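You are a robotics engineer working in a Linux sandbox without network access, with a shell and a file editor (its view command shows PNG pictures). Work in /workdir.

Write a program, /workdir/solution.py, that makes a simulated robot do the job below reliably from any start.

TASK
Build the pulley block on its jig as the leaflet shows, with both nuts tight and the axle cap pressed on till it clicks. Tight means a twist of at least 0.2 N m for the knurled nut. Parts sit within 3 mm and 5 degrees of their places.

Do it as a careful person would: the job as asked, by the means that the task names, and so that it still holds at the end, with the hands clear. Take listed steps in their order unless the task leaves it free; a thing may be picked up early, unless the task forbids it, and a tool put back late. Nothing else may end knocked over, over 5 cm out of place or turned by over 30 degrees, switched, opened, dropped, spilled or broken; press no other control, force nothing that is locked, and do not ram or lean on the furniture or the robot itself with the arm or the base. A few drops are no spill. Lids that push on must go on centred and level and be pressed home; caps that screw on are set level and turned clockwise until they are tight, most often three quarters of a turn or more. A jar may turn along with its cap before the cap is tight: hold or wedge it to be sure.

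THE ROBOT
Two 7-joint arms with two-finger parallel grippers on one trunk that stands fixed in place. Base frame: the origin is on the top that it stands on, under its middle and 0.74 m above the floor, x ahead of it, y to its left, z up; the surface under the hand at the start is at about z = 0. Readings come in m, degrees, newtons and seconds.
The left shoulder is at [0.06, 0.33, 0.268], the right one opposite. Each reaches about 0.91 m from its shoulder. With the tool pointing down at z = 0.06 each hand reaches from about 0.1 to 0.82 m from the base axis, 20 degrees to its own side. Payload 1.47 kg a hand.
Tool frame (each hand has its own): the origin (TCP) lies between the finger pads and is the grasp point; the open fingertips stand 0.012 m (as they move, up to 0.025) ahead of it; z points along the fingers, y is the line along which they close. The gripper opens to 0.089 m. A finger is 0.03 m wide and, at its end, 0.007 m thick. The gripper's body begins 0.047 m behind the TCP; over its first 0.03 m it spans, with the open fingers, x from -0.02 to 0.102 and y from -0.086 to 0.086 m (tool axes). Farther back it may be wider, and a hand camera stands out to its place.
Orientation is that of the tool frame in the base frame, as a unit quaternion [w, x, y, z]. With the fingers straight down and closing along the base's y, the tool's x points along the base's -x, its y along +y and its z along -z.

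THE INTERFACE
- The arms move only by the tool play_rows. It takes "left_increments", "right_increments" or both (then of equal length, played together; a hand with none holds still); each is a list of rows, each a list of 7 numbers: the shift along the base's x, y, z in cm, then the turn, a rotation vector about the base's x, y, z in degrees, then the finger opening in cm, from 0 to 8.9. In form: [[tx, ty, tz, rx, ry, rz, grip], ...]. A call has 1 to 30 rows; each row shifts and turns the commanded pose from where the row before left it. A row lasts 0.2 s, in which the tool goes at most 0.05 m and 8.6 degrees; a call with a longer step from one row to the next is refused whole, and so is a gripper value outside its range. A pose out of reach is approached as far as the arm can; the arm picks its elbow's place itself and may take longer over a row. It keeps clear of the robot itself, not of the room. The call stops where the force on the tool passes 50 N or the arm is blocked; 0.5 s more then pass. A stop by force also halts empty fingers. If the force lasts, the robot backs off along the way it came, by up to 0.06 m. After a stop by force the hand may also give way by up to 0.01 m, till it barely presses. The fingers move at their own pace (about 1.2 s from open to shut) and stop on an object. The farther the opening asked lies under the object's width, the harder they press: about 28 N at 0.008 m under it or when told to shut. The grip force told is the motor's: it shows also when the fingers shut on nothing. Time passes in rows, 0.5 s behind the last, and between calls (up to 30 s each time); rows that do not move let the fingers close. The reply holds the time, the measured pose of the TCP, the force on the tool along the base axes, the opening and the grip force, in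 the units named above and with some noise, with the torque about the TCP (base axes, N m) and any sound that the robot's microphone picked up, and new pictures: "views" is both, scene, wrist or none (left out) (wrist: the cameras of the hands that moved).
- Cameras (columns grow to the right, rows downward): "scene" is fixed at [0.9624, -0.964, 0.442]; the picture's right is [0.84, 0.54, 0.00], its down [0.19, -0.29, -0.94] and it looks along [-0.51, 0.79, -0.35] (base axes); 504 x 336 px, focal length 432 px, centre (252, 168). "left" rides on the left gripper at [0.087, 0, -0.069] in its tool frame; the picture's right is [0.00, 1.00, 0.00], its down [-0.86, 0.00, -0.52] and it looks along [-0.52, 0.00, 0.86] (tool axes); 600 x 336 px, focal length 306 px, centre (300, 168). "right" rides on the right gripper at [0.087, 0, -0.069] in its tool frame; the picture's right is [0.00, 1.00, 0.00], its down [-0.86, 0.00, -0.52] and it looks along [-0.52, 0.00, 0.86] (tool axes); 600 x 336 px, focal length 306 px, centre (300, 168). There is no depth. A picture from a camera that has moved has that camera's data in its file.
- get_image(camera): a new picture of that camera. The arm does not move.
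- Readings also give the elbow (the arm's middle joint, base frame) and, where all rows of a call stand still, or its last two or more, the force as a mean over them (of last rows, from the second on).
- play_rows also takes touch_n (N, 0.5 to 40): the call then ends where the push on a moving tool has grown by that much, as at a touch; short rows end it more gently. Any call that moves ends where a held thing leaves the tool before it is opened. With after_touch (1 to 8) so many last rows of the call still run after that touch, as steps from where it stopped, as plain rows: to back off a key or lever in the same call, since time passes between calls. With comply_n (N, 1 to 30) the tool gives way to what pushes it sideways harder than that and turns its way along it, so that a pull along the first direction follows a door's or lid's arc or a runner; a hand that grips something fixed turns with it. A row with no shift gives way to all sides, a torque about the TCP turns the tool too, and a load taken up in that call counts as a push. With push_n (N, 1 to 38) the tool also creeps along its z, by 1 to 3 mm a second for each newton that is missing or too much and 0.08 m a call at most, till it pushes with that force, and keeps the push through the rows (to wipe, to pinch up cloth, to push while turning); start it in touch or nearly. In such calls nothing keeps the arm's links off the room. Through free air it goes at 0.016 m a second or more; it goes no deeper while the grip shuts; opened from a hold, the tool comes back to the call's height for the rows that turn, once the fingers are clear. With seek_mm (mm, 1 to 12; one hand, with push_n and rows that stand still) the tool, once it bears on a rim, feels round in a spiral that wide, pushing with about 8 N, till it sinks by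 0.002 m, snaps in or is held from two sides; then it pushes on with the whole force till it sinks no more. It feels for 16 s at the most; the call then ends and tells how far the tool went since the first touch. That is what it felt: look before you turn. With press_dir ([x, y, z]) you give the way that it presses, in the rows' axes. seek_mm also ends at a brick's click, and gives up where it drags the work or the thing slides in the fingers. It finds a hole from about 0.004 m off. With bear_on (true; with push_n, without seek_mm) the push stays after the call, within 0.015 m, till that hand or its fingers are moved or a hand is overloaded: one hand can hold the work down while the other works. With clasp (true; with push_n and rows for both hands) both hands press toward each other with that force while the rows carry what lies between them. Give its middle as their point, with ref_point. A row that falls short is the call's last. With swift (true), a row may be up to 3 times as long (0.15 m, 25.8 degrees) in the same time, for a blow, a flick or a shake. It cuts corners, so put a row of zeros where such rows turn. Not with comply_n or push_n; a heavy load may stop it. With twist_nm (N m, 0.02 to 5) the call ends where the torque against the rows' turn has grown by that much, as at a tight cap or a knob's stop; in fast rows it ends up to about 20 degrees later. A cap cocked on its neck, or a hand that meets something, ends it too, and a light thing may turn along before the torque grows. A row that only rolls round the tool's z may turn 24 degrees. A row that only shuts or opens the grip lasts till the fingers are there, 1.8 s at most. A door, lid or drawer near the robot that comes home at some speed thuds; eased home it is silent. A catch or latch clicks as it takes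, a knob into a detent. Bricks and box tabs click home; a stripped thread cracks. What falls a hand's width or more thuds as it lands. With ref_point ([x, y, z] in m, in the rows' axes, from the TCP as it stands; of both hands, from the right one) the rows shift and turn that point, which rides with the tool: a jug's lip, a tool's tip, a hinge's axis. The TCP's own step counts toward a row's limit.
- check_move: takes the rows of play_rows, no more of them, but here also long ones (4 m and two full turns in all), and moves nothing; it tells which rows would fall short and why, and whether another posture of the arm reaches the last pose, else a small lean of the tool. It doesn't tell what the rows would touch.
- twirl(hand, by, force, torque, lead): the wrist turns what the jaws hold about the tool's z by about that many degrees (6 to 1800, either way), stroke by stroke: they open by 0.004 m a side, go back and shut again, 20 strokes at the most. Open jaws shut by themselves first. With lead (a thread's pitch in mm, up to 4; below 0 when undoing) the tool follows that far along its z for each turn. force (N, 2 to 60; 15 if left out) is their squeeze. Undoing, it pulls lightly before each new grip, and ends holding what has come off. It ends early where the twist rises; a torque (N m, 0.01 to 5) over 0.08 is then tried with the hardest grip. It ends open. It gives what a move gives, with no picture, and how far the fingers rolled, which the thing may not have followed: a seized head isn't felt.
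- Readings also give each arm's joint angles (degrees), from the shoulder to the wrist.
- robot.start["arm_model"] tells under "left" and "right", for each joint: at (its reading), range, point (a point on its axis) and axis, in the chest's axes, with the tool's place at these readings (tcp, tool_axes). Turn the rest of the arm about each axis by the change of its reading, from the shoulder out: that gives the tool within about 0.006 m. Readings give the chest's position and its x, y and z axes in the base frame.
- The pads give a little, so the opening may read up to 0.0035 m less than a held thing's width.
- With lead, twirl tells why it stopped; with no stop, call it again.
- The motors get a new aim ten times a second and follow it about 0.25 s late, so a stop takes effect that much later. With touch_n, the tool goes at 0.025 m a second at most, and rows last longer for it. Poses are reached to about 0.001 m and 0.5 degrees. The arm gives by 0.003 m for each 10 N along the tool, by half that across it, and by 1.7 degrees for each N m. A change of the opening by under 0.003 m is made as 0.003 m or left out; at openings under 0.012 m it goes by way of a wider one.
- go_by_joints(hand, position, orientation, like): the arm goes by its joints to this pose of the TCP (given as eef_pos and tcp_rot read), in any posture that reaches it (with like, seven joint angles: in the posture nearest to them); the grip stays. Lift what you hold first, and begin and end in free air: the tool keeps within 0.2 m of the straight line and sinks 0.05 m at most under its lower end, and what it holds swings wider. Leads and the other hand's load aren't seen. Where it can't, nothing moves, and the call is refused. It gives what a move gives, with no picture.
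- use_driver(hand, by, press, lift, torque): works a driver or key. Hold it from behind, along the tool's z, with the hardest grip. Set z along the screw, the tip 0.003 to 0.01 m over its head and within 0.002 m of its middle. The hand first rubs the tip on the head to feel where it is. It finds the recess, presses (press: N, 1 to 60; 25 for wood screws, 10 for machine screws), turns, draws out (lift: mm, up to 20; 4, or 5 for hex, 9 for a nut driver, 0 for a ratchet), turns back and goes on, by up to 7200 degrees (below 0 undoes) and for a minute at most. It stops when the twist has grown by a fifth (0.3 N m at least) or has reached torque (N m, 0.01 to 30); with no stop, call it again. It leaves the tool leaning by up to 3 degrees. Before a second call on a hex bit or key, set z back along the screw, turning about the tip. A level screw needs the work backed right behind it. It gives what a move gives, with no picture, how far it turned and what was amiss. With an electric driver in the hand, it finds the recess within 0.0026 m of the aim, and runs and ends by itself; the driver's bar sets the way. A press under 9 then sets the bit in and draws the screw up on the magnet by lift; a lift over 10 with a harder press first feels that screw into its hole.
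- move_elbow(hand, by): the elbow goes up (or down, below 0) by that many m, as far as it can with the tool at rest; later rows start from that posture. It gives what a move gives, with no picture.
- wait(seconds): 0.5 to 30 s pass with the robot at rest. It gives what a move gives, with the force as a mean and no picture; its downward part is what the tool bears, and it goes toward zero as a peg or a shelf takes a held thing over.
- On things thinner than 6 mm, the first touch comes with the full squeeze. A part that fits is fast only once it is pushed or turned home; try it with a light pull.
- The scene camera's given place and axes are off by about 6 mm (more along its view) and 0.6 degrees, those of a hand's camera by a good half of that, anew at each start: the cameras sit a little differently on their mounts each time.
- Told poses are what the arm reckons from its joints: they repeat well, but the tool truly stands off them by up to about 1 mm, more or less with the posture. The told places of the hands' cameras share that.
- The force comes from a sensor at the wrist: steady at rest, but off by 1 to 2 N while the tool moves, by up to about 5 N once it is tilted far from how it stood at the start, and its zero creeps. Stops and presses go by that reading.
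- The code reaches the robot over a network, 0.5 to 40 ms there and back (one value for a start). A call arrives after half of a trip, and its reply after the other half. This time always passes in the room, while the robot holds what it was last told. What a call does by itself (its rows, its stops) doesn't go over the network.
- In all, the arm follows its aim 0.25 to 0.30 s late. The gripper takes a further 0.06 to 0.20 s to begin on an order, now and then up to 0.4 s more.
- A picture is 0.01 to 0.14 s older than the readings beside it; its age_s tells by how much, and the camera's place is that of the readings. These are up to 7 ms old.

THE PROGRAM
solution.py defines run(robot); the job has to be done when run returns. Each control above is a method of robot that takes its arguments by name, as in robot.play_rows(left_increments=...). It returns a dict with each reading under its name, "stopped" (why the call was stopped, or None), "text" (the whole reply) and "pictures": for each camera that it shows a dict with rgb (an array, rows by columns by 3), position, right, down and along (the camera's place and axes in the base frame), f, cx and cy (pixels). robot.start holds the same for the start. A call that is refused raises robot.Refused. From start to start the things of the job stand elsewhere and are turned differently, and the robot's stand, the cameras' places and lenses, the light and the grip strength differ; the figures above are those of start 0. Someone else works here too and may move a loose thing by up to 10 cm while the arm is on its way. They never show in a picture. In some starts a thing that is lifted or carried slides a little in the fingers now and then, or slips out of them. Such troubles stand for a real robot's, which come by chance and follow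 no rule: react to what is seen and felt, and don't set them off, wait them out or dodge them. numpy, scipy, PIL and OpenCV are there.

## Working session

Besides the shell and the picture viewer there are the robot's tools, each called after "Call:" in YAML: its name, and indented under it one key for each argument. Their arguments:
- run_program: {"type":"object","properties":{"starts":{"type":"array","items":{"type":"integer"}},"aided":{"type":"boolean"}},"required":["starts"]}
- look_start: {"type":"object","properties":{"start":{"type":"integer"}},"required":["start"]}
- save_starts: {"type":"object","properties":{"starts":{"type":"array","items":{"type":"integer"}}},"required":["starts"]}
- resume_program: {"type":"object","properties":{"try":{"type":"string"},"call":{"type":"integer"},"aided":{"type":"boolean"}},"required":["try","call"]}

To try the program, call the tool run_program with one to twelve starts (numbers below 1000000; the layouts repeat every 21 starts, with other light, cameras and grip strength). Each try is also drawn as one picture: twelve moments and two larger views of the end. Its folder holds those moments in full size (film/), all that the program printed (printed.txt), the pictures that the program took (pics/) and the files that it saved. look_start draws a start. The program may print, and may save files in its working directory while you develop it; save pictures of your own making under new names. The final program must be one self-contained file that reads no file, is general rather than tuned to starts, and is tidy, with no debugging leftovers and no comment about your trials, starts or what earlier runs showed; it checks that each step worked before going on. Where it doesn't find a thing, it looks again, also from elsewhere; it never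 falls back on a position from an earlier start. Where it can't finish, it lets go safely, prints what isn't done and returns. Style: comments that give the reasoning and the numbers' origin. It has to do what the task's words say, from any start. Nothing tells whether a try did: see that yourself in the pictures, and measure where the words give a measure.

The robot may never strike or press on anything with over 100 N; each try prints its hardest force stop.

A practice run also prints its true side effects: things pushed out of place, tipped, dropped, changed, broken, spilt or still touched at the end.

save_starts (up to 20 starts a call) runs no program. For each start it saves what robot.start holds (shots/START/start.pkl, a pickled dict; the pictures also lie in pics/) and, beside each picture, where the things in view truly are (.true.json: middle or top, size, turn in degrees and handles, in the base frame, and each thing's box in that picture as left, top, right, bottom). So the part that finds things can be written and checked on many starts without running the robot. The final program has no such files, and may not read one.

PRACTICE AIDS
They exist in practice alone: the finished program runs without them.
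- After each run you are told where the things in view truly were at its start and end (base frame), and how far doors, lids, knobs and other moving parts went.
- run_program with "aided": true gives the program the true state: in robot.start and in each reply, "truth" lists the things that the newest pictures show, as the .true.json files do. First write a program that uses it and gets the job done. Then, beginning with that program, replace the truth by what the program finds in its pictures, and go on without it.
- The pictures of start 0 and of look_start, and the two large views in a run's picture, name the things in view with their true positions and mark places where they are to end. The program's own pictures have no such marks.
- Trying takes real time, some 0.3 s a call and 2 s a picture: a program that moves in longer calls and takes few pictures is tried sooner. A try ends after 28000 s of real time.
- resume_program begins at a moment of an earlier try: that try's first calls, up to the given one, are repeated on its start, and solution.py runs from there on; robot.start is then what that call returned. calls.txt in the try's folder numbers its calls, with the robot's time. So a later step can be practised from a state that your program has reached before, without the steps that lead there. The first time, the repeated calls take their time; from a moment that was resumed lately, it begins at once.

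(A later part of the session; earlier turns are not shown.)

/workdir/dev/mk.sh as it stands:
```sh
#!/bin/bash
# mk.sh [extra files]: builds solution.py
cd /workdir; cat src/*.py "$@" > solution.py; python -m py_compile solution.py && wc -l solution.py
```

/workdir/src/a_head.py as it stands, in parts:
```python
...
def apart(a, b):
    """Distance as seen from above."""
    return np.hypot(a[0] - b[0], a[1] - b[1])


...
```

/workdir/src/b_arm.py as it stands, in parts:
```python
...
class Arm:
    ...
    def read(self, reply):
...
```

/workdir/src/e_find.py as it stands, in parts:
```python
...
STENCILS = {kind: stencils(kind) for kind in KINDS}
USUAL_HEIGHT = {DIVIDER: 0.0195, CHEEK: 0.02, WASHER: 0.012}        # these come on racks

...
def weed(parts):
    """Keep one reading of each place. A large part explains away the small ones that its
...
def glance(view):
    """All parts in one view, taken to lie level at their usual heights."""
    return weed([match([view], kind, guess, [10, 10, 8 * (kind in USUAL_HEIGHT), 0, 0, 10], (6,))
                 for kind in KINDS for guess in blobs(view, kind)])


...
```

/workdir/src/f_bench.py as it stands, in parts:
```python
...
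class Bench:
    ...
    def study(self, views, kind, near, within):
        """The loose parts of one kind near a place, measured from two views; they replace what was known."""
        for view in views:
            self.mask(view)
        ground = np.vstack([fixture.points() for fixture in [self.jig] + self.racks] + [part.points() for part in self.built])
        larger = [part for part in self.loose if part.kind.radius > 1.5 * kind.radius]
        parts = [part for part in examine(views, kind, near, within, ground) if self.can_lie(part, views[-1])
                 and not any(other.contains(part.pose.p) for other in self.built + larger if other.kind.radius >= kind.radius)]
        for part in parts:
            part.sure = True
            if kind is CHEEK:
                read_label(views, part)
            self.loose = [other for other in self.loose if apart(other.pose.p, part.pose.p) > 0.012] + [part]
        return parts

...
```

```bash
cd /workdir; cat src/h_job.py
```

```text
# ---------------------------------------------------------------- handling a part

class Hand(Arm):
    """An arm with its camera, and the part that it holds, whose pose is in the tool frame."""

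    def __init__(self, robot, side):
        super().__init__(robot, side)
        self.lens = Lens()
        self.jig = None     # as this arm measures it, so that the errors of its joints cancel
        self.held, self.held_width = None, 0.0

    def look(self, opening=None):
        self.move(opening=opening, hold=1, views="wrist")
        return View(self.reply, self.side, self.lens)

    def go(self, *poses, **options):
        for pose in poses:
            if not pose or not self.move(pose, **options):
                raise Trouble(self.stopped or "a pose is out of reach")

    def lower(self, pose, step, touch):
        """Go down by feel, and give the height that is left. The force reading is rough while
        the tool moves, so a stop counts only if a second go gets no farther."""
        for _ in range(4):
            before = self.pose.p[2]
            if self.move(pose, step=step, touch_n=touch) or before - self.pose.p[2] < 0.001:
                break
            self.check_hold()
        return self.pose.p[2] - pose.p[2]

    def press(self, force, rows, **options):
        self.move(hold=rows, push_n=force, press_dir=[0, 0, -1], **options)
        self.aim = self.pose

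    def holds(self):
        return self.held is not None and self.width > self.held_width - 0.003 and "left the tool" not in (self.stopped or "")

    def check_hold(self):
        if self.held and not self.holds():
            raise Trouble(f"the {self.held.kind.name} has slipped out")

    def take(self, part, grasp):
        """From just above: go down, close, and check by the width that it is the part."""
        grip = grasp.grip
        if self.lower(grasp.pose.shifted(Z * (grasp.spare + 0.003)), 0.0025, 4) > 0.002:
            raise Trouble("a finger has met something")
        if grip is CORNER_PINCH:
            self.move(grasp.pose.shifted(-Z * 0.004), step=0.001, touch_n=2)
            self.press(6, 3)
            self.press(6, 3, opening=0.018)     # a full squeeze would flip the washer out
        else:
            if not self.move(grasp.pose, step=0.001, touch_n=2.5):
                # The tips are on the ground, and they will come forward as the jaws close.
                self.move(self.pose.shifted(Z * (tip_reach(grip.width * MM) - tip_reach(grasp.opening))))
            self.move(opening=0)
        if abs(self.width - grip.width * MM) > 0.003:
            raise Trouble(f"the jaws have not closed on the {part.kind.name}")
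        hold = self.pose.inverse() @ part.pose
        self.held = Part(part.kind, hold.shifted(-Y * hold(np.multiply(grip.point, MM))[1]))
        self.held_width = self.width

    def inspect(self):
        """See where the part is between the fingers now. One view cannot tell a small part's
        distance, so it is taken to have slid, if at all, the way its weight pulls."""
        view, kind, hold = self.look(), self.held.kind, self.held.pose
        self.check_hold()

        def slid(x):
            return Pose(hold.p + x[:3] * MM, turn(x[3:]) @ hold.R)

        spread = [0, 0, 6, 0, 0, 0] if kind.radius < 0.02 else [0.3, 1, 6, 0.1, 1, 4 * (not kind.round)]
        fits = [fit([view], kind.shape, kind.colour, lambda x: view.tool @ slid(x), spread, slides, reaches)
                for slides, reaches in (((), (3, 2, 1.5)), ((18, 5), (6, 3, 2, 1.5)))]
        x, score = fits[1] if fits[1][1] > fits[0][1] + 0.05 else fits[0]
        if score > 0.2:
            self.held = Part(kind, slid(x), score)

    def release(self):
        self.held = None
        self.move(opening=self.width + 0.008, hold=1)

    def thread(self, seated, entry):
        """Bring the held part over its pin, which it meets entry above its seat, and down.
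        Where it bears on a rim, feel round for the hole. Gives the height that is left."""
        self.go(seated.shifted(Z * (entry + 0.007)))
        for force in (3, 5, 8, 0):
            mouth = seated.shifted(Z * max(entry - 0.005, -0.002))
            if self.pose.p[2] < mouth.p[2] + 0.001 or self.lower(mouth, 0.0012, 2.5) < 0.001:
                self.lower(seated.shifted(-Z * 0.002), 0.003, 4)
            self.check_hold()
            left = self.pose.p[2] - seated.p[2]
            if left < 0.002 or not force:
                return left
            self.press(force, 1, seek_mm=3)
            self.check_hold()
            if self.pose.p[2] - seated.p[2] < left - 0.0015:
                seated = self.pose.at_height(seated.p[2])


# ---------------------------------------------------------------- the job

def leaflet_steps():
    """A layer is a bush high, and a plate closes it."""
    steps, level = [], CHEEK_TOP
    for right, left, top in ((SPACER, SPACER, DIVIDER), (EYE, HOOK, DIVIDER), (SPACER, SPACER, CHEEK)):
        steps += [Step(BUSH, 0, level), Step(SHEAVE, 0, level), Step(right, -1, level), Step(left, 1, level),
                  Step(top, 0, level + BUSH.height)]
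        level += BUSH.height + top.height
    steps += [Step(WASHER, pin, level) for pin in (-1, 1)] + [Step(NUT, pin, level + WASHER.height) for pin in (-1, 1)]
    return steps + [Step(CAP, 0, level + 0.0005)]


# How far above its seat a part comes to rest by itself (felt): the nut at the start of the
# thread, the cap at its snap, and the washer when the fingertips beside it meet the cheek.
SHORT_OF_SEAT = {NUT: 0.0105, CAP: 0.004, WASHER: 0.004}
TIGHT = 0.3             # N m; half as much again as the task asks
THREAD_PITCH = 1.25     # mm, of an M8 stud
TRIES = 12


class Job:
    def __init__(self, robot):
        self.robot = robot
        self.hands = {side: Hand(robot, side) for side in SIDES}
        self.hand = self.hands["right"]     # the one at work; the other waits at its side
        self.bench = None
        self.todo = leaflet_steps()
        self.failed = []    # poses of grasps that have not worked
        self.leads = []     # where to look first for a part that has gone astray

    def park(self):
        self.hand.fly(Pose(np.array([0.36, 0.5 * SIDES[self.hand.side], 0.2]), attitude(0)))

    def use(self, side):
        if side != self.hand.side:
            self.park()
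            self.hand = self.hands[side]
        return self.hand

    def rise(self):
        hand = self.hand
        if hand.aim.p[2] < HOVER - 0.01:
            hand.go(*self.bench.way_up(hand.side, hand.aim)[::2], step=0.025)

    def survey(self):
        """Four views by each hand cover its half of the bench. Then each camera is calibrated on the jig."""
        views = {side: [] for side in SIDES}
        for side, sign in SIDES.items():
            hand = self.use(side)
            for x, y, pitch in ((0.39, 0.13, 0), (0.52, 0.13, 25), (0.52, 0.45, 25), (0.39, 0.45, 0)):
                hand.fly(Pose(np.array([x, y * sign, 0.24]), attitude(0, pitch)))
                views[side].append(hand.look())
        jig = locate(views["left"] + views["right"], "wood", JIG_BOXES[0][2:4], 90)
        for side in ("right", "left"):
            self.calibrate(self.use(side), jig)
            for view in views[side]:
                view.correct(self.hand.lens.errors)
                view.mask_fingers()
        self.bench = Bench(views["left"] + views["right"], self.hand.jig)

    def calibrate(self, hand, jig):
        for aslant in (0, 25, -25):
            views = []
            for yaw, (offset, z) in product((0, 180), (([0.01, -0.05, 0], 0.155), ([0.03, 0.05, 0], 0.2))):
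                axes = jig.R @ attitude(yaw + aslant)
                pose = nearest_pose(hand.side, Pose(jig.p + axes @ offset + Z * z, axes))
                if pose:
                    hand.fly(pose)
                    views.append(hand.look())
            errors, hand.jig, score = calibrate(views, jig)
            if len(views) > 2 and score > FAIR_SCORE:
                hand.lens.errors = errors
                return
        raise Trouble("the studded cheek was not found on the jig")

    def search(self, kind, widest):
        """Look for a part that is not on the list: at the leads, then ever farther from them,
        each place from two sides."""
        leads, self.leads = self.leads or [self.bench.jig.pose.p], []
        raster = [np.array([x, y, 0]) for x, y in product((0.19, 0.34, 0.48, 0.62), np.arange(-0.6, 0.61, 0.2))
                  if x > 0.2 or abs(y) > 0.1]
        tours = [(min(apart(spot, lead) for lead in leads) + 0.12 * bool(aslant), spot * [1, 1, 0], aslant)
                 for spot, aslant in product(leads + raster, (0, 130))]
        known = [part.pose.p for part in self.bench.loose if part.kind is kind]
        for distance, spot, aslant in sorted(tours, key=lambda tour: tour[0]):
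            if distance > widest:
                break
            side = self.hand.side if abs(spot[1]) < 0.1 else "left" if spot[1] > 0 else "right"
            axes = attitude(heading(spot - shoulder(side)) + aslant)
            poses = [self.bench.hover(side, Pose(spot + axes @ [0.03, across, 0], axes)) for across in (-0.04, 0.04)]
            if not all(poses):
                continue
            hand, views = self.use(side), []
            for pose in poses:
                hand.fly(pose)
                views.append(hand.look(WIDEST))
            for part in self.bench.study(views, kind, spot, 0.2):
                if all(apart(part.pose.p, other) > 0.012 for other in known):
                    return part
        return None

    def choose(self, step):
        """The part for this step. One that has gone astray comes first, as it may lie in the way;
        then one that overhangs another part."""
        def rank(part):
            others = [other.points() for other in self.bench.loose if other.pose.p[2] < part.pose.p[2] - 0.005]
            covers = any(cover(part.kind.discs, part.pose.inverse()(points)).min() < 15 for points in others)
            return part.score + part.sure + 0.3 * covers - 0.5 * sum(apart(old.p, part.pose.p) < 0.03 for old in self.failed)

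        def listed():
            return [part for part in self.bench.loose if part.kind is step.kind]

        part = self.search(step.kind, 0.2 if listed() else np.inf) if self.leads or not listed() else None
        return part or max(listed(), key=rank, default=None)

    def look_closely(self, part, grasp):
        """Measure a part from two places on the way down to it."""
        hand, bench = self.use(grasp.side), self.bench
        _, close, above = bench.way_up(hand.side, grasp.pose)
        ahead, across = (unit(axis * [1, 1, 0]) for axis in grasp.pose.R.T[:2])
        besides = [bench.hover(hand.side, above.shifted(sign * 0.06 * across - 0.03 * ahead).at_height(0)) for sign in (1, -1)]
        hand.fly(max(filter(None, besides), key=lambda pose: pose.p[0], default=above))
        views = [hand.look(grasp.opening)]
        bench.note(views[0])
        hand.go(above, close)
        views.append(hand.look())
        bench.loose = [other for other in bench.loose if other.kind is not part.kind or apart(other.pose.p, part.pose.p) > 0.012]
        found = bench.study(views, part.kind, part.pose.p, 0.025)
        if not found:
            raise Trouble(f"the {part.kind.name} is not where it was seen")
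        return min(found, key=lambda other: apart(other.pose.p, part.pose.p))

    def pick(self, part, grasp, step):
        """Pick a part up. If a close look calls for quite another grasp, it is looked at again from there."""
        for _ in range(3):
            self.leads = [part.pose.p]
            self.failed.append(grasp.pose)
            part, planned = self.look_closely(part, grasp), grasp
            self.failed.pop()
            grasp = plan_grasp(self.bench, part, step, self.failed, planned)
            if not grasp:
                break
            if grasp.side == planned.side and np.linalg.norm(turn_between(planned.pose.R, grasp.pose.R)) < 20:
                low, close, above = self.bench.way_up(grasp.side, grasp.pose)
                self.failed.append(grasp.pose)
                self.bench.loose.remove(part)
                self.hand.go(close, low, opening=grasp.opening)
                self.hand.take(part, grasp)
                self.hand.go(low, step=0.002 if grasp.grip is CORNER_PINCH else 0.01)
                self.hand.check_hold()
                self.failed.pop()
                self.hand.go(close, above, step=0.025)
                return grasp
            self.rise()
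        raise Trouble(f"no way was found to grip the {part.kind.name}")

    def set_down(self):
        """Put the held part on a free place, as upright as the hand can bring it."""
        hand = self.hand
        pose = plan_rest(self.bench, hand.side, hand.held, hand.width, hand.pose)
        low, close, above = self.bench.way_up(hand.side, pose)
        hand.fly(above)
        hand.go(close, low)
        hand.check_hold()
        if hand.move(pose.shifted(Z * 0.005), step=0.003, touch_n=4):
            hand.move(pose.shifted(-Z * 0.002), step=0.001, touch_n=2)
        kind, place = hand.held.kind, hand.pose @ hand.held.pose
        hand.release()
        self.rise()
        if abs(place.R[2, 2]) > 0.85:
            self.bench.loose.append(Part(kind, Pose(place.p, UPRIGHT) if kind.round else place, FAIR_SCORE + 0.1, True))
            self.leads = []
        else:
            self.leads = [place.p]

    def make_room(self, part, step):
        """No grasp is free: move aside the neighbour that is in the way."""
        for other in sorted(self.bench.loose, key=lambda other: apart(other.pose.p, part.pose.p))[1:4]:
            grasp = plan_grasp(self.bench, part, step, [], without=[other]) and plan_grasp(self.bench, other, None, self.failed)
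            if grasp:
                self.pick(other, grasp, None)
                return self.set_down()
        self.bench.loose.remove(part)
        self.leads = [part.pose.p]
        raise Trouble(f"the {part.kind.name} lies where the fingers do not get at it")

    def sits(self, part, step):
        """Is a part seen in its place? The limits are two thirds of the task's."""
        target = step.target(self.hand.jig)
        turned = abs(wrap(heading(part.pose.R[:, 0]) - heading(target.R[:, 0]))) * (step.kind in (EYE, HOOK, CHEEK))
        return np.linalg.norm(part.pose.p - target.p) < 0.002 and max(turned, part.pose.tilt) < 3.3

    def seen_on_pin(self, step):
        """Fit the part on its pin in a new view: its height and, for a long one, its turn and droop."""
        hand, kind = self.hand, step.kind
        target, pivot = step.target(hand.jig), Pose(np.array(kind.hole, float), UPRIGHT)
        view = hand.look(WIDEST)

        def place(x):
            return (target @ pivot).nudged(x) @ pivot.inverse()

        free = 5 * any(kind.hole)
        x, score = max((fit([view], kind.shape, kind.colour, place, [0, 0, 5, 0, free / 20, free], (), reaches)
                        for reaches in ((3, 2, 1.5), (12, 8, 4, 2, 1.5))), key=lambda result: result[1])
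        return Part(kind, place(x), score)

    def tighten(self, step):
        """Run the nut down till the twist is reached, and check that it was the washer that stopped it."""
        hand = self.hand
        centre = step.target(hand.jig).p
        for _ in range(7):
            hand.held = None
            hand.read(self.robot.twirl(hand=hand.side, by=1800, force=15, torque=TIGHT, lead=THREAD_PITCH))
            hand.aim, hand.opening = hand.pose, hand.width
            if hand.stopped:
                break
            # The tips must stay 2 mm over the nut's final seat, or they would rub on the cheek.
            z = max(hand.pose.p[2], step.seat + 0.002 + tip_reach(2 * NUT.radius))
            hand.go(Pose(np.append(centre[:2], z), attitude(heading(hand.pose.R[:, 0]))))
        if "rose to the torque" not in (hand.stopped or ""):
            raise Trouble(f"the nut has not come tight: {hand.stopped}")

    def snap_on(self, step):
        """Press the cap till it clicks. The pads may slide down it first; then shut fingertips press on its top."""
        hand = self.hand
        hand.press(28, 14)
        clicked = "snap" in (hand.reply.get("heard") or "")
        hand.move(hand.pose.shifted(Z * 0.006))     # the arm gives by 8 mm under that push
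        hand.release()
        if not clicked:
            top = Pose(step.target(hand.jig).p + Z * (CAP.height / 2 + tip_reach(0)), hand.aim.R)
            hand.go(top.shifted(Z * 0.025))
            hand.move(opening=0)
            hand.lower(top, 0.002, 4)
            hand.press(34, 14)
            clicked = "snap" in (hand.reply.get("heard") or "")
        return clicked

    def mount(self, step):
        """Put the held part in its place. It is there if it was felt to land at the right height,
        or else is seen there; what can turn on its pin or has been screwed down is always looked at."""
        hand, kind = self.hand, step.kind
        hand.fly(step.tool_pose(hand.side, hand.jig, hand.held.pose).at_height(HOVER))
        hand.inspect()
        seated = is_square(kind, hand.held.pose) and step.tool_pose(hand.side, hand.jig, hand.held.pose)
        if not seated:
            raise Trouble(f"the {kind.name} has shifted between the fingers")
        short = SHORT_OF_SEAT.get(kind, 0)
        entry = (AXLE_TOP if kind.round and not step.pin else STUD_TOP) - step.seat - short
        left = hand.thread(seated.shifted(Z * short), entry)
        if left > min(entry - 0.003, 0.008):
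            raise Trouble(f"the {kind.name} has not gone down its pin")
        self.leads = [step.target(hand.jig).p]
        sure = abs(left) < 0.0025 and kind not in (EYE, HOOK, NUT)
        if kind is NUT:
            self.tighten(step)
        elif kind is CAP:
            sure = self.snap_on(step)
        else:
            hand.release()
        hand.go(hand.aim.at_height(HOVER), step=0.02)
        return sure or self.sits(self.seen_on_pin(step), step)

    def attempt(self, step):
        """One go at a step; True if it is done. A go may also end with the part put somewhere handier."""
        part = self.choose(step)
        if part is None:
            raise Lost(f"no {step.kind.name} was found on the bench")
        if self.sits(part, step) and step.kind is not NUT:
            self.bench.loose.remove(part)
            return True
        grasp = plan_grasp(self.bench, part, step, self.failed)
        if not grasp:
            return self.make_room(part, step)
        grasp = self.pick(part, grasp, step)
        hand = self.hand
        if grasp.grip.firm and is_square(step.kind, hand.held.pose) and step.tool_pose(hand.side, hand.jig, hand.held.pose):
            return self.mount(step)
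        return self.set_down()

    def recover(self):
        """After a mishap: end up hovering with an empty hand."""
        hand = self.hand
        for _ in range(3):
            try:
                if hand.holds():
                    self.rise()
                    return self.set_down()
                if hand.held:
                    self.leads = [hand.pose.p] + [(hand.pose.p + lead) / 2 for lead in self.leads[:1]] + self.leads
                    hand.held = None
                if hand.opening < hand.width:
                    hand.release()
                return self.rise()
            except (Trouble, self.robot.Refused) as trouble:
                print("while getting clear:", trouble)

    def do(self, step):
        self.failed, self.leads = [], []
        for _ in range(TRIES):
            try:
                if self.attempt(step):
                    self.bench.built.append(Part(step.kind, step.target(self.bench.jig.pose)))
                    return
            except (Trouble, self.robot.Refused) as trouble:
                print(f"{step}: {trouble}")
                self.recover()
        raise Lost(f"the {step} has not worked in {TRIES} goes")


def run(robot):
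    job = Job(robot)
    try:
        job.survey()
        while job.todo:
            job.do(job.todo[0])
            job.todo.pop(0)
    except (Lost, Trouble, robot.Refused) as trouble:
        print(f"Stopped: {trouble}. Not done: {'; '.join(map(str, job.todo))}.")
    else:
        print("The pulley block is built.")
    try:
        job.park()
    except (Trouble, robot.Refused) as trouble:
        print("The arm stays where it is:", trouble)
```

```bash
cd /workdir; python - <<'E'
import re
p='src/e_find.py'; s=open(p).read()
s=s.replace("WASHER: 0.012}        # these come on racks","WASHER: 0.0158}       # these come on racks")
s=s.replace("[10, 10, 8 * (kind in USUAL_HEIGHT), 0, 0, 10], (6,))","[10, 10, 0, 0, 0, 10], (6,))")
open(p,'w').write(s)
p='src/f_bench.py'; s=open(p).read()
s=s.replace("self.loose = [other for other in self.loose if apart(other.pose.p, part.pose.p) > 0.012] + [part]","self.loose = weed([other for other in self.loose if apart(other.pose.p, part.pose.p) > 0.012] + [part])")
open(p,'w').write(s)
E
cat dev/v.py dev/c7.py; dev/mk.sh dev/wrap.py; cd dev; python c7.py 015_start32 2>&1 | tail -30
```

```text
import glob,pickle,sys,time,os
_src=''.join(open(f).read() for f in sorted(glob.glob('/workdir/src/*.py')))
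open('/tmp/all.py','w').write(_src);sys.path.insert(0,'/tmp')
from all import *
from u import grid,crop,files
np.set_printoptions(precision=3,suppress=True,linewidth=170)
RUNS={'009':.05,'014':-.05,'015_start22':.05,'015_start28':-.05,'015_start32':0,'015_start35':.15,'015_start40':.05,'015_start30':-.05,'008_start0':-.05,'008_start21':-.05,'008_start42':-.05,'008_start63':-.05}
CAL=pickle.load(open('/workdir/dev/cal.pkl','rb')) if os.path.exists('/workdir/dev/cal.pkl') else {}
def view(f,run=None):
    L=pickle.load(open(f,'rb'));s=list(L['pictures'])[0];ln=Lens()
    if run and (run,s) in CAL: ln.errors=CAL[run,s]
    v=View(L,s,ln);v.truth=L.get('truth',[]);v.side=s;v.name=f.split('/')[-1][:-4];v.reply=L;return v
def draw(v,shape,pose,size=200,txt='',gamma=1):
    _,uv,n=v.outline(shape,pose);c=(uv.min(0)+uv.max(0))/2;s=size/(np.ptp(uv,axis=0).max()*1.15+12)
    I=cv2.warpAffine((255*(v.rgb[:,:,::-1].clip(0,255)/255)**gamma).astype(np.uint8),np.array([[s,0,size/2-s*c[0]],[0,s,size/2-s*c[1]]]),(size,size),flags=cv2.INTER_CUBIC)
    for p,k in zip((uv-c)*s+size/2,sample(v.clear,uv)): cv2.circle(I,tuple(p.round().astype(int).tolist()),1,(255,0,0) if k>.5 else (0,0,255),-1)
    cv2.putText(I,txt,(2,12),0,.4,(0,255,255),1);return I
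from v import *
import all as A
exec(open('wrap.py').read().split("def trace")[0].replace("open('log.txt', 'w')","None"))
for run in sys.argv[1:]:
    V=[view(f,run) for f in files(run,'survey')];t=time.time()
    B=Bench(V,Pose(np.array([.48,RUNS[run],0]),turn(Z*90)));print(run,round(time.time()-t,1),[fp(r.pose) for r in B.racks])
    for p in sorted(B.loose,key=lambda p:p.kind.name):
        t=time.time();st=[s for s in leaflet_steps() if s.kind is p.kind][0];g=plan_grasp(B,p,st,[]);print('  ',fo(p),fo(g),round(time.time()-t,1))
1546 solution.py
015_start32 12.1 ['(382.4 -105.7 0.0 y-90.3 t0.0)', '(444.1 -270.9 0.0 y-0.1 t0.0)']
   bush(565.6 23.7 8.0 y0.0 t0.0)s0.84 Gleft(565.6 23.7 30.0 y-30.0 t180.0)o27 c0 0.2
   bush(321.2 238.3 8.0 y-0.1 t0.0)s0.83 Gleft(321.2 238.3 30.0 y-15.1 t180.0)o27 c0 0.2
   bush(261.8 404.4 8.0 y-0.1 t0.0)s0.71 Gleft(266.2 405.6 29.5 y14.9 t168.0)o27 c32 0.2
   cap(210.6 312.7 7.5 y0.1 t0.0)s0.72 Gleft(209.8 312.7 30.3 y0.1 t156.0)o30 c36 0.2
   divider(454.3 -288.6 19.5 y90.5 t0.0)s0.93 Gright(454.3 -288.6 35.3 y90.5 t180.0)o67 c7 0.0
   divider(531.6 -252.2 19.5 y88.5 t0.0)s0.90 Gright(531.6 -252.2 35.3 y88.5 t180.0)o67 c7 0.0
   hook(529.7 -453.7 8.0 y-85.5 t0.0)s0.81 Gright(540.8 -452.2 27.0 y-48.5 t180.0)o22 c1 0.1
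   nut(564.1 74.0 7.0 y-0.0 t0.0)s0.87 Gleft(564.1 74.0 28.0 y-30.0 t180.0)o38 c0 0.2
   nut(329.7 -163.1 7.0 y-0.2 t0.0)s0.85 Gright(329.7 -163.1 28.0 y29.8 t180.0)o38 c0 0.2
   outer cheek(355.7 -270.2 20.0 y89.9 t0.0)s0.77 Gright(355.7 -270.2 35.3 y89.9 t180.0)o67 c3 0.0
   rope eye(447.0 -356.0 8.0 y-0.1 t0.0)s0.49 Gright(429.0 -361.0 26.7 y29.9 t180.0)o42 c35 0.3
   sheave(399.0 192.8 7.2 y0.1 t0.0)s0.78 Gleft(399.0 192.8 24.2 y-14.9 t180.0)o62 c0 0.2
   sheave(507.0 329.4 7.2 y0.0 t0.0)s0.73 Gleft(507.0 329.4 24.2 y0.0 t180.0)o62 c0 0.2
   sheave(590.7 237.6 7.2 y0.0 t0.0)s0.71 Gleft(590.7 237.6 24.2 y-15.0 t180.0)o62 c0 0.2
   spacer(363.4 103.5 8.0 y-0.0 t0.0)s0.77 Gleft(363.4 103.5 31.0 y-30.0 t180.0)o26 c0 0.2
   spacer(380.8 377.0 8.0 y-0.1 t0.0)s0.67 Gleft(380.8 377.0 31.0 y14.9 t180.0)o26 c0 0.2
   spacer(244.1 252.5 8.0 y-0.1 t0.0)s0.53 Gleft(252.2 257.2 29.0 y29.9 t156.0)o26 c36 0.4
   spacer(637.5 430.3 8.0 y0.0 t0.0)s0.44 Gleft(637.5 430.3 31.0 y15.0 t180.0)o26 c0 0.2
   washer(383.7 -73.8 15.8 y-0.0 t0.0)s0.91 Gright(383.7 -73.8 36.1 y180.0 t180.0)o34 c8 0.4
   washer(382.7 -135.4 15.8 y0.0 t0.0)s0.91 Gright(382.7 -135.4 36.1 y0.0 t180.0)o34 c2 0.3
```

Call:
run_program:
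  starts: [0,2]
  aided: true

```text
start 0: the program ran to its end; ended at 1127 s after 497 calls; force stops 0; side effects: none; picture: runs/016_start0/film.png
truly, at the start (base frame, m): bronze bush middle [0.501, 0.453, 0.008], turned 101.0 degrees; iron sheave middle [0.603, 0.053, 0.007], turned -113.0 degrees; steel spacer middle [0.354, 0.012, 0.008], turned -101.0 degrees; steel spacer middle [0.578, 0.339, 0.008], turned -153.0 degrees; divider plate middle [0.526, -0.336, 0.02], turned 85.0 degrees; bronze bush middle [0.308, 0.271, 0.008], turned 117.0 degrees; iron sheave middle [0.615, 0.245, 0.007], turned 108.0 degrees; load hook middle [0.553, -0.521, 0.008], turned -58.0 degrees; rope eye middle [0.357, -0.572, 0.008], turned 78.0 degrees; divider plate middle [0.445, -0.305, 0.02], turned 88.0 degrees; iron sheave middle [0.354, 0.186, 0.007], turned -162.0 degrees; steel spacer middle [0.387, 0.399, 0.008], turned -156.0 degrees; steel spacer middle [0.434, 0.166, 0.008], turned -85.0 degrees; outer cheek middle [0.366, -0.336, 0.02], turned 88.0 degrees; flat washer middle [0.383, -0.185, 0.016], turned 90.0 degrees; flat washer middle [0.382, -0.125, 0.016], turned 89.0 degrees
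truly, at the end (base frame, m): iron sheave middle [0.48, -0.05, 0.035], turned -173.0 degrees; divider plate middle [0.48, -0.05, 0.046], turned 90.0 degrees; iron sheave middle [0.481, -0.05, 0.073], turned 33.0 degrees; load hook middle [0.481, 0.041, 0.055], turned 89.0 degrees; rope eye middle [0.48, -0.115, 0.055], turned 89.0 degrees; divider plate middle [0.48, -0.051, 0.064], turned 90.0 degrees; iron sheave middle [0.48, -0.05, 0.054], turned 138.0 degrees; outer cheek middle [0.481, -0.05, 0.084], turned 90.0 degrees; knurled nut middle [0.48, -0.098, 0.095], turned 6.0 degrees; knurled nut middle [0.48, -0.002, 0.095], turned 48.0 degrees; axle cap middle [0.48, -0.05, 0.094], turned -116.0 degrees
The pulley block is built.
t 1126.8 calls 497 pics 82

start 2: the program ran to its end; ended at 1127 s after 492 calls; force stops 0; side effects: none; picture: runs/016_start2/film.png
truly, at the start (base frame, m): bronze bush middle [0.431, 0.382, 0.008], turned 68.0 degrees; iron sheave middle [0.563, 0.4, 0.007], turned -64.0 degrees; steel spacer middle [0.357, 0.019, 0.008], turned -19.0 degrees; steel spacer middle [0.601, 0.091, 0.008], turned 111.0 degrees; divider plate middle [0.534, -0.22, 0.02], turned 88.0 degrees; bronze bush middle [0.35, 0.146, 0.008], turned -163.0 degrees; iron sheave middle [0.461, 0.305, 0.007], turned -34.0 degrees; load hook middle [0.403, -0.383, 0.008], turned 7.0 degrees; rope eye middle [0.289, -0.368, 0.008], turned -173.0 degrees; divider plate middle [0.442, -0.233, 0.02], turned 93.0 degrees; bronze bush middle [0.628, 0.202, 0.008], turned -103.0 degrees; iron sheave middle [0.298, 0.508, 0.007], turned -50.0 degrees; steel spacer middle [0.311, 0.304, 0.008], turned -40.0 degrees; steel spacer middle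 [0.486, 0.367, 0.008], turned -12.0 degrees; outer cheek middle [0.356, -0.22, 0.02], turned 90.0 degrees; flat washer middle [0.38, -0.084, 0.016], turned 93.0 degrees
truly, at the end (base frame, m): iron sheave middle [0.48, 0.05, 0.054], turned -168.0 degrees; divider plate middle [0.48, 0.05, 0.046], turned 90.0 degrees; iron sheave middle [0.48, 0.05, 0.035], turned -125.0 degrees; load hook middle [0.481, 0.141, 0.055], turned 89.0 degrees; rope eye middle [0.48, -0.015, 0.055], turned 90.0 degrees; divider plate middle [0.48, 0.051, 0.064], turned 90.0 degrees; iron sheave middle [0.48, 0.05, 0.073], turned -169.0 degrees; outer cheek middle [0.48, 0.05, 0.084], turned 90.0 degrees; knurled nut middle [0.481, 0.098, 0.095], turned 11.0 degrees; knurled nut middle [0.48, 0.002, 0.095], turned -152.0 degrees; axle cap middle [0.48, 0.05, 0.094], turned -29.0 degrees
The pulley block is built.
t 1127.1 calls 492 pics 82
```

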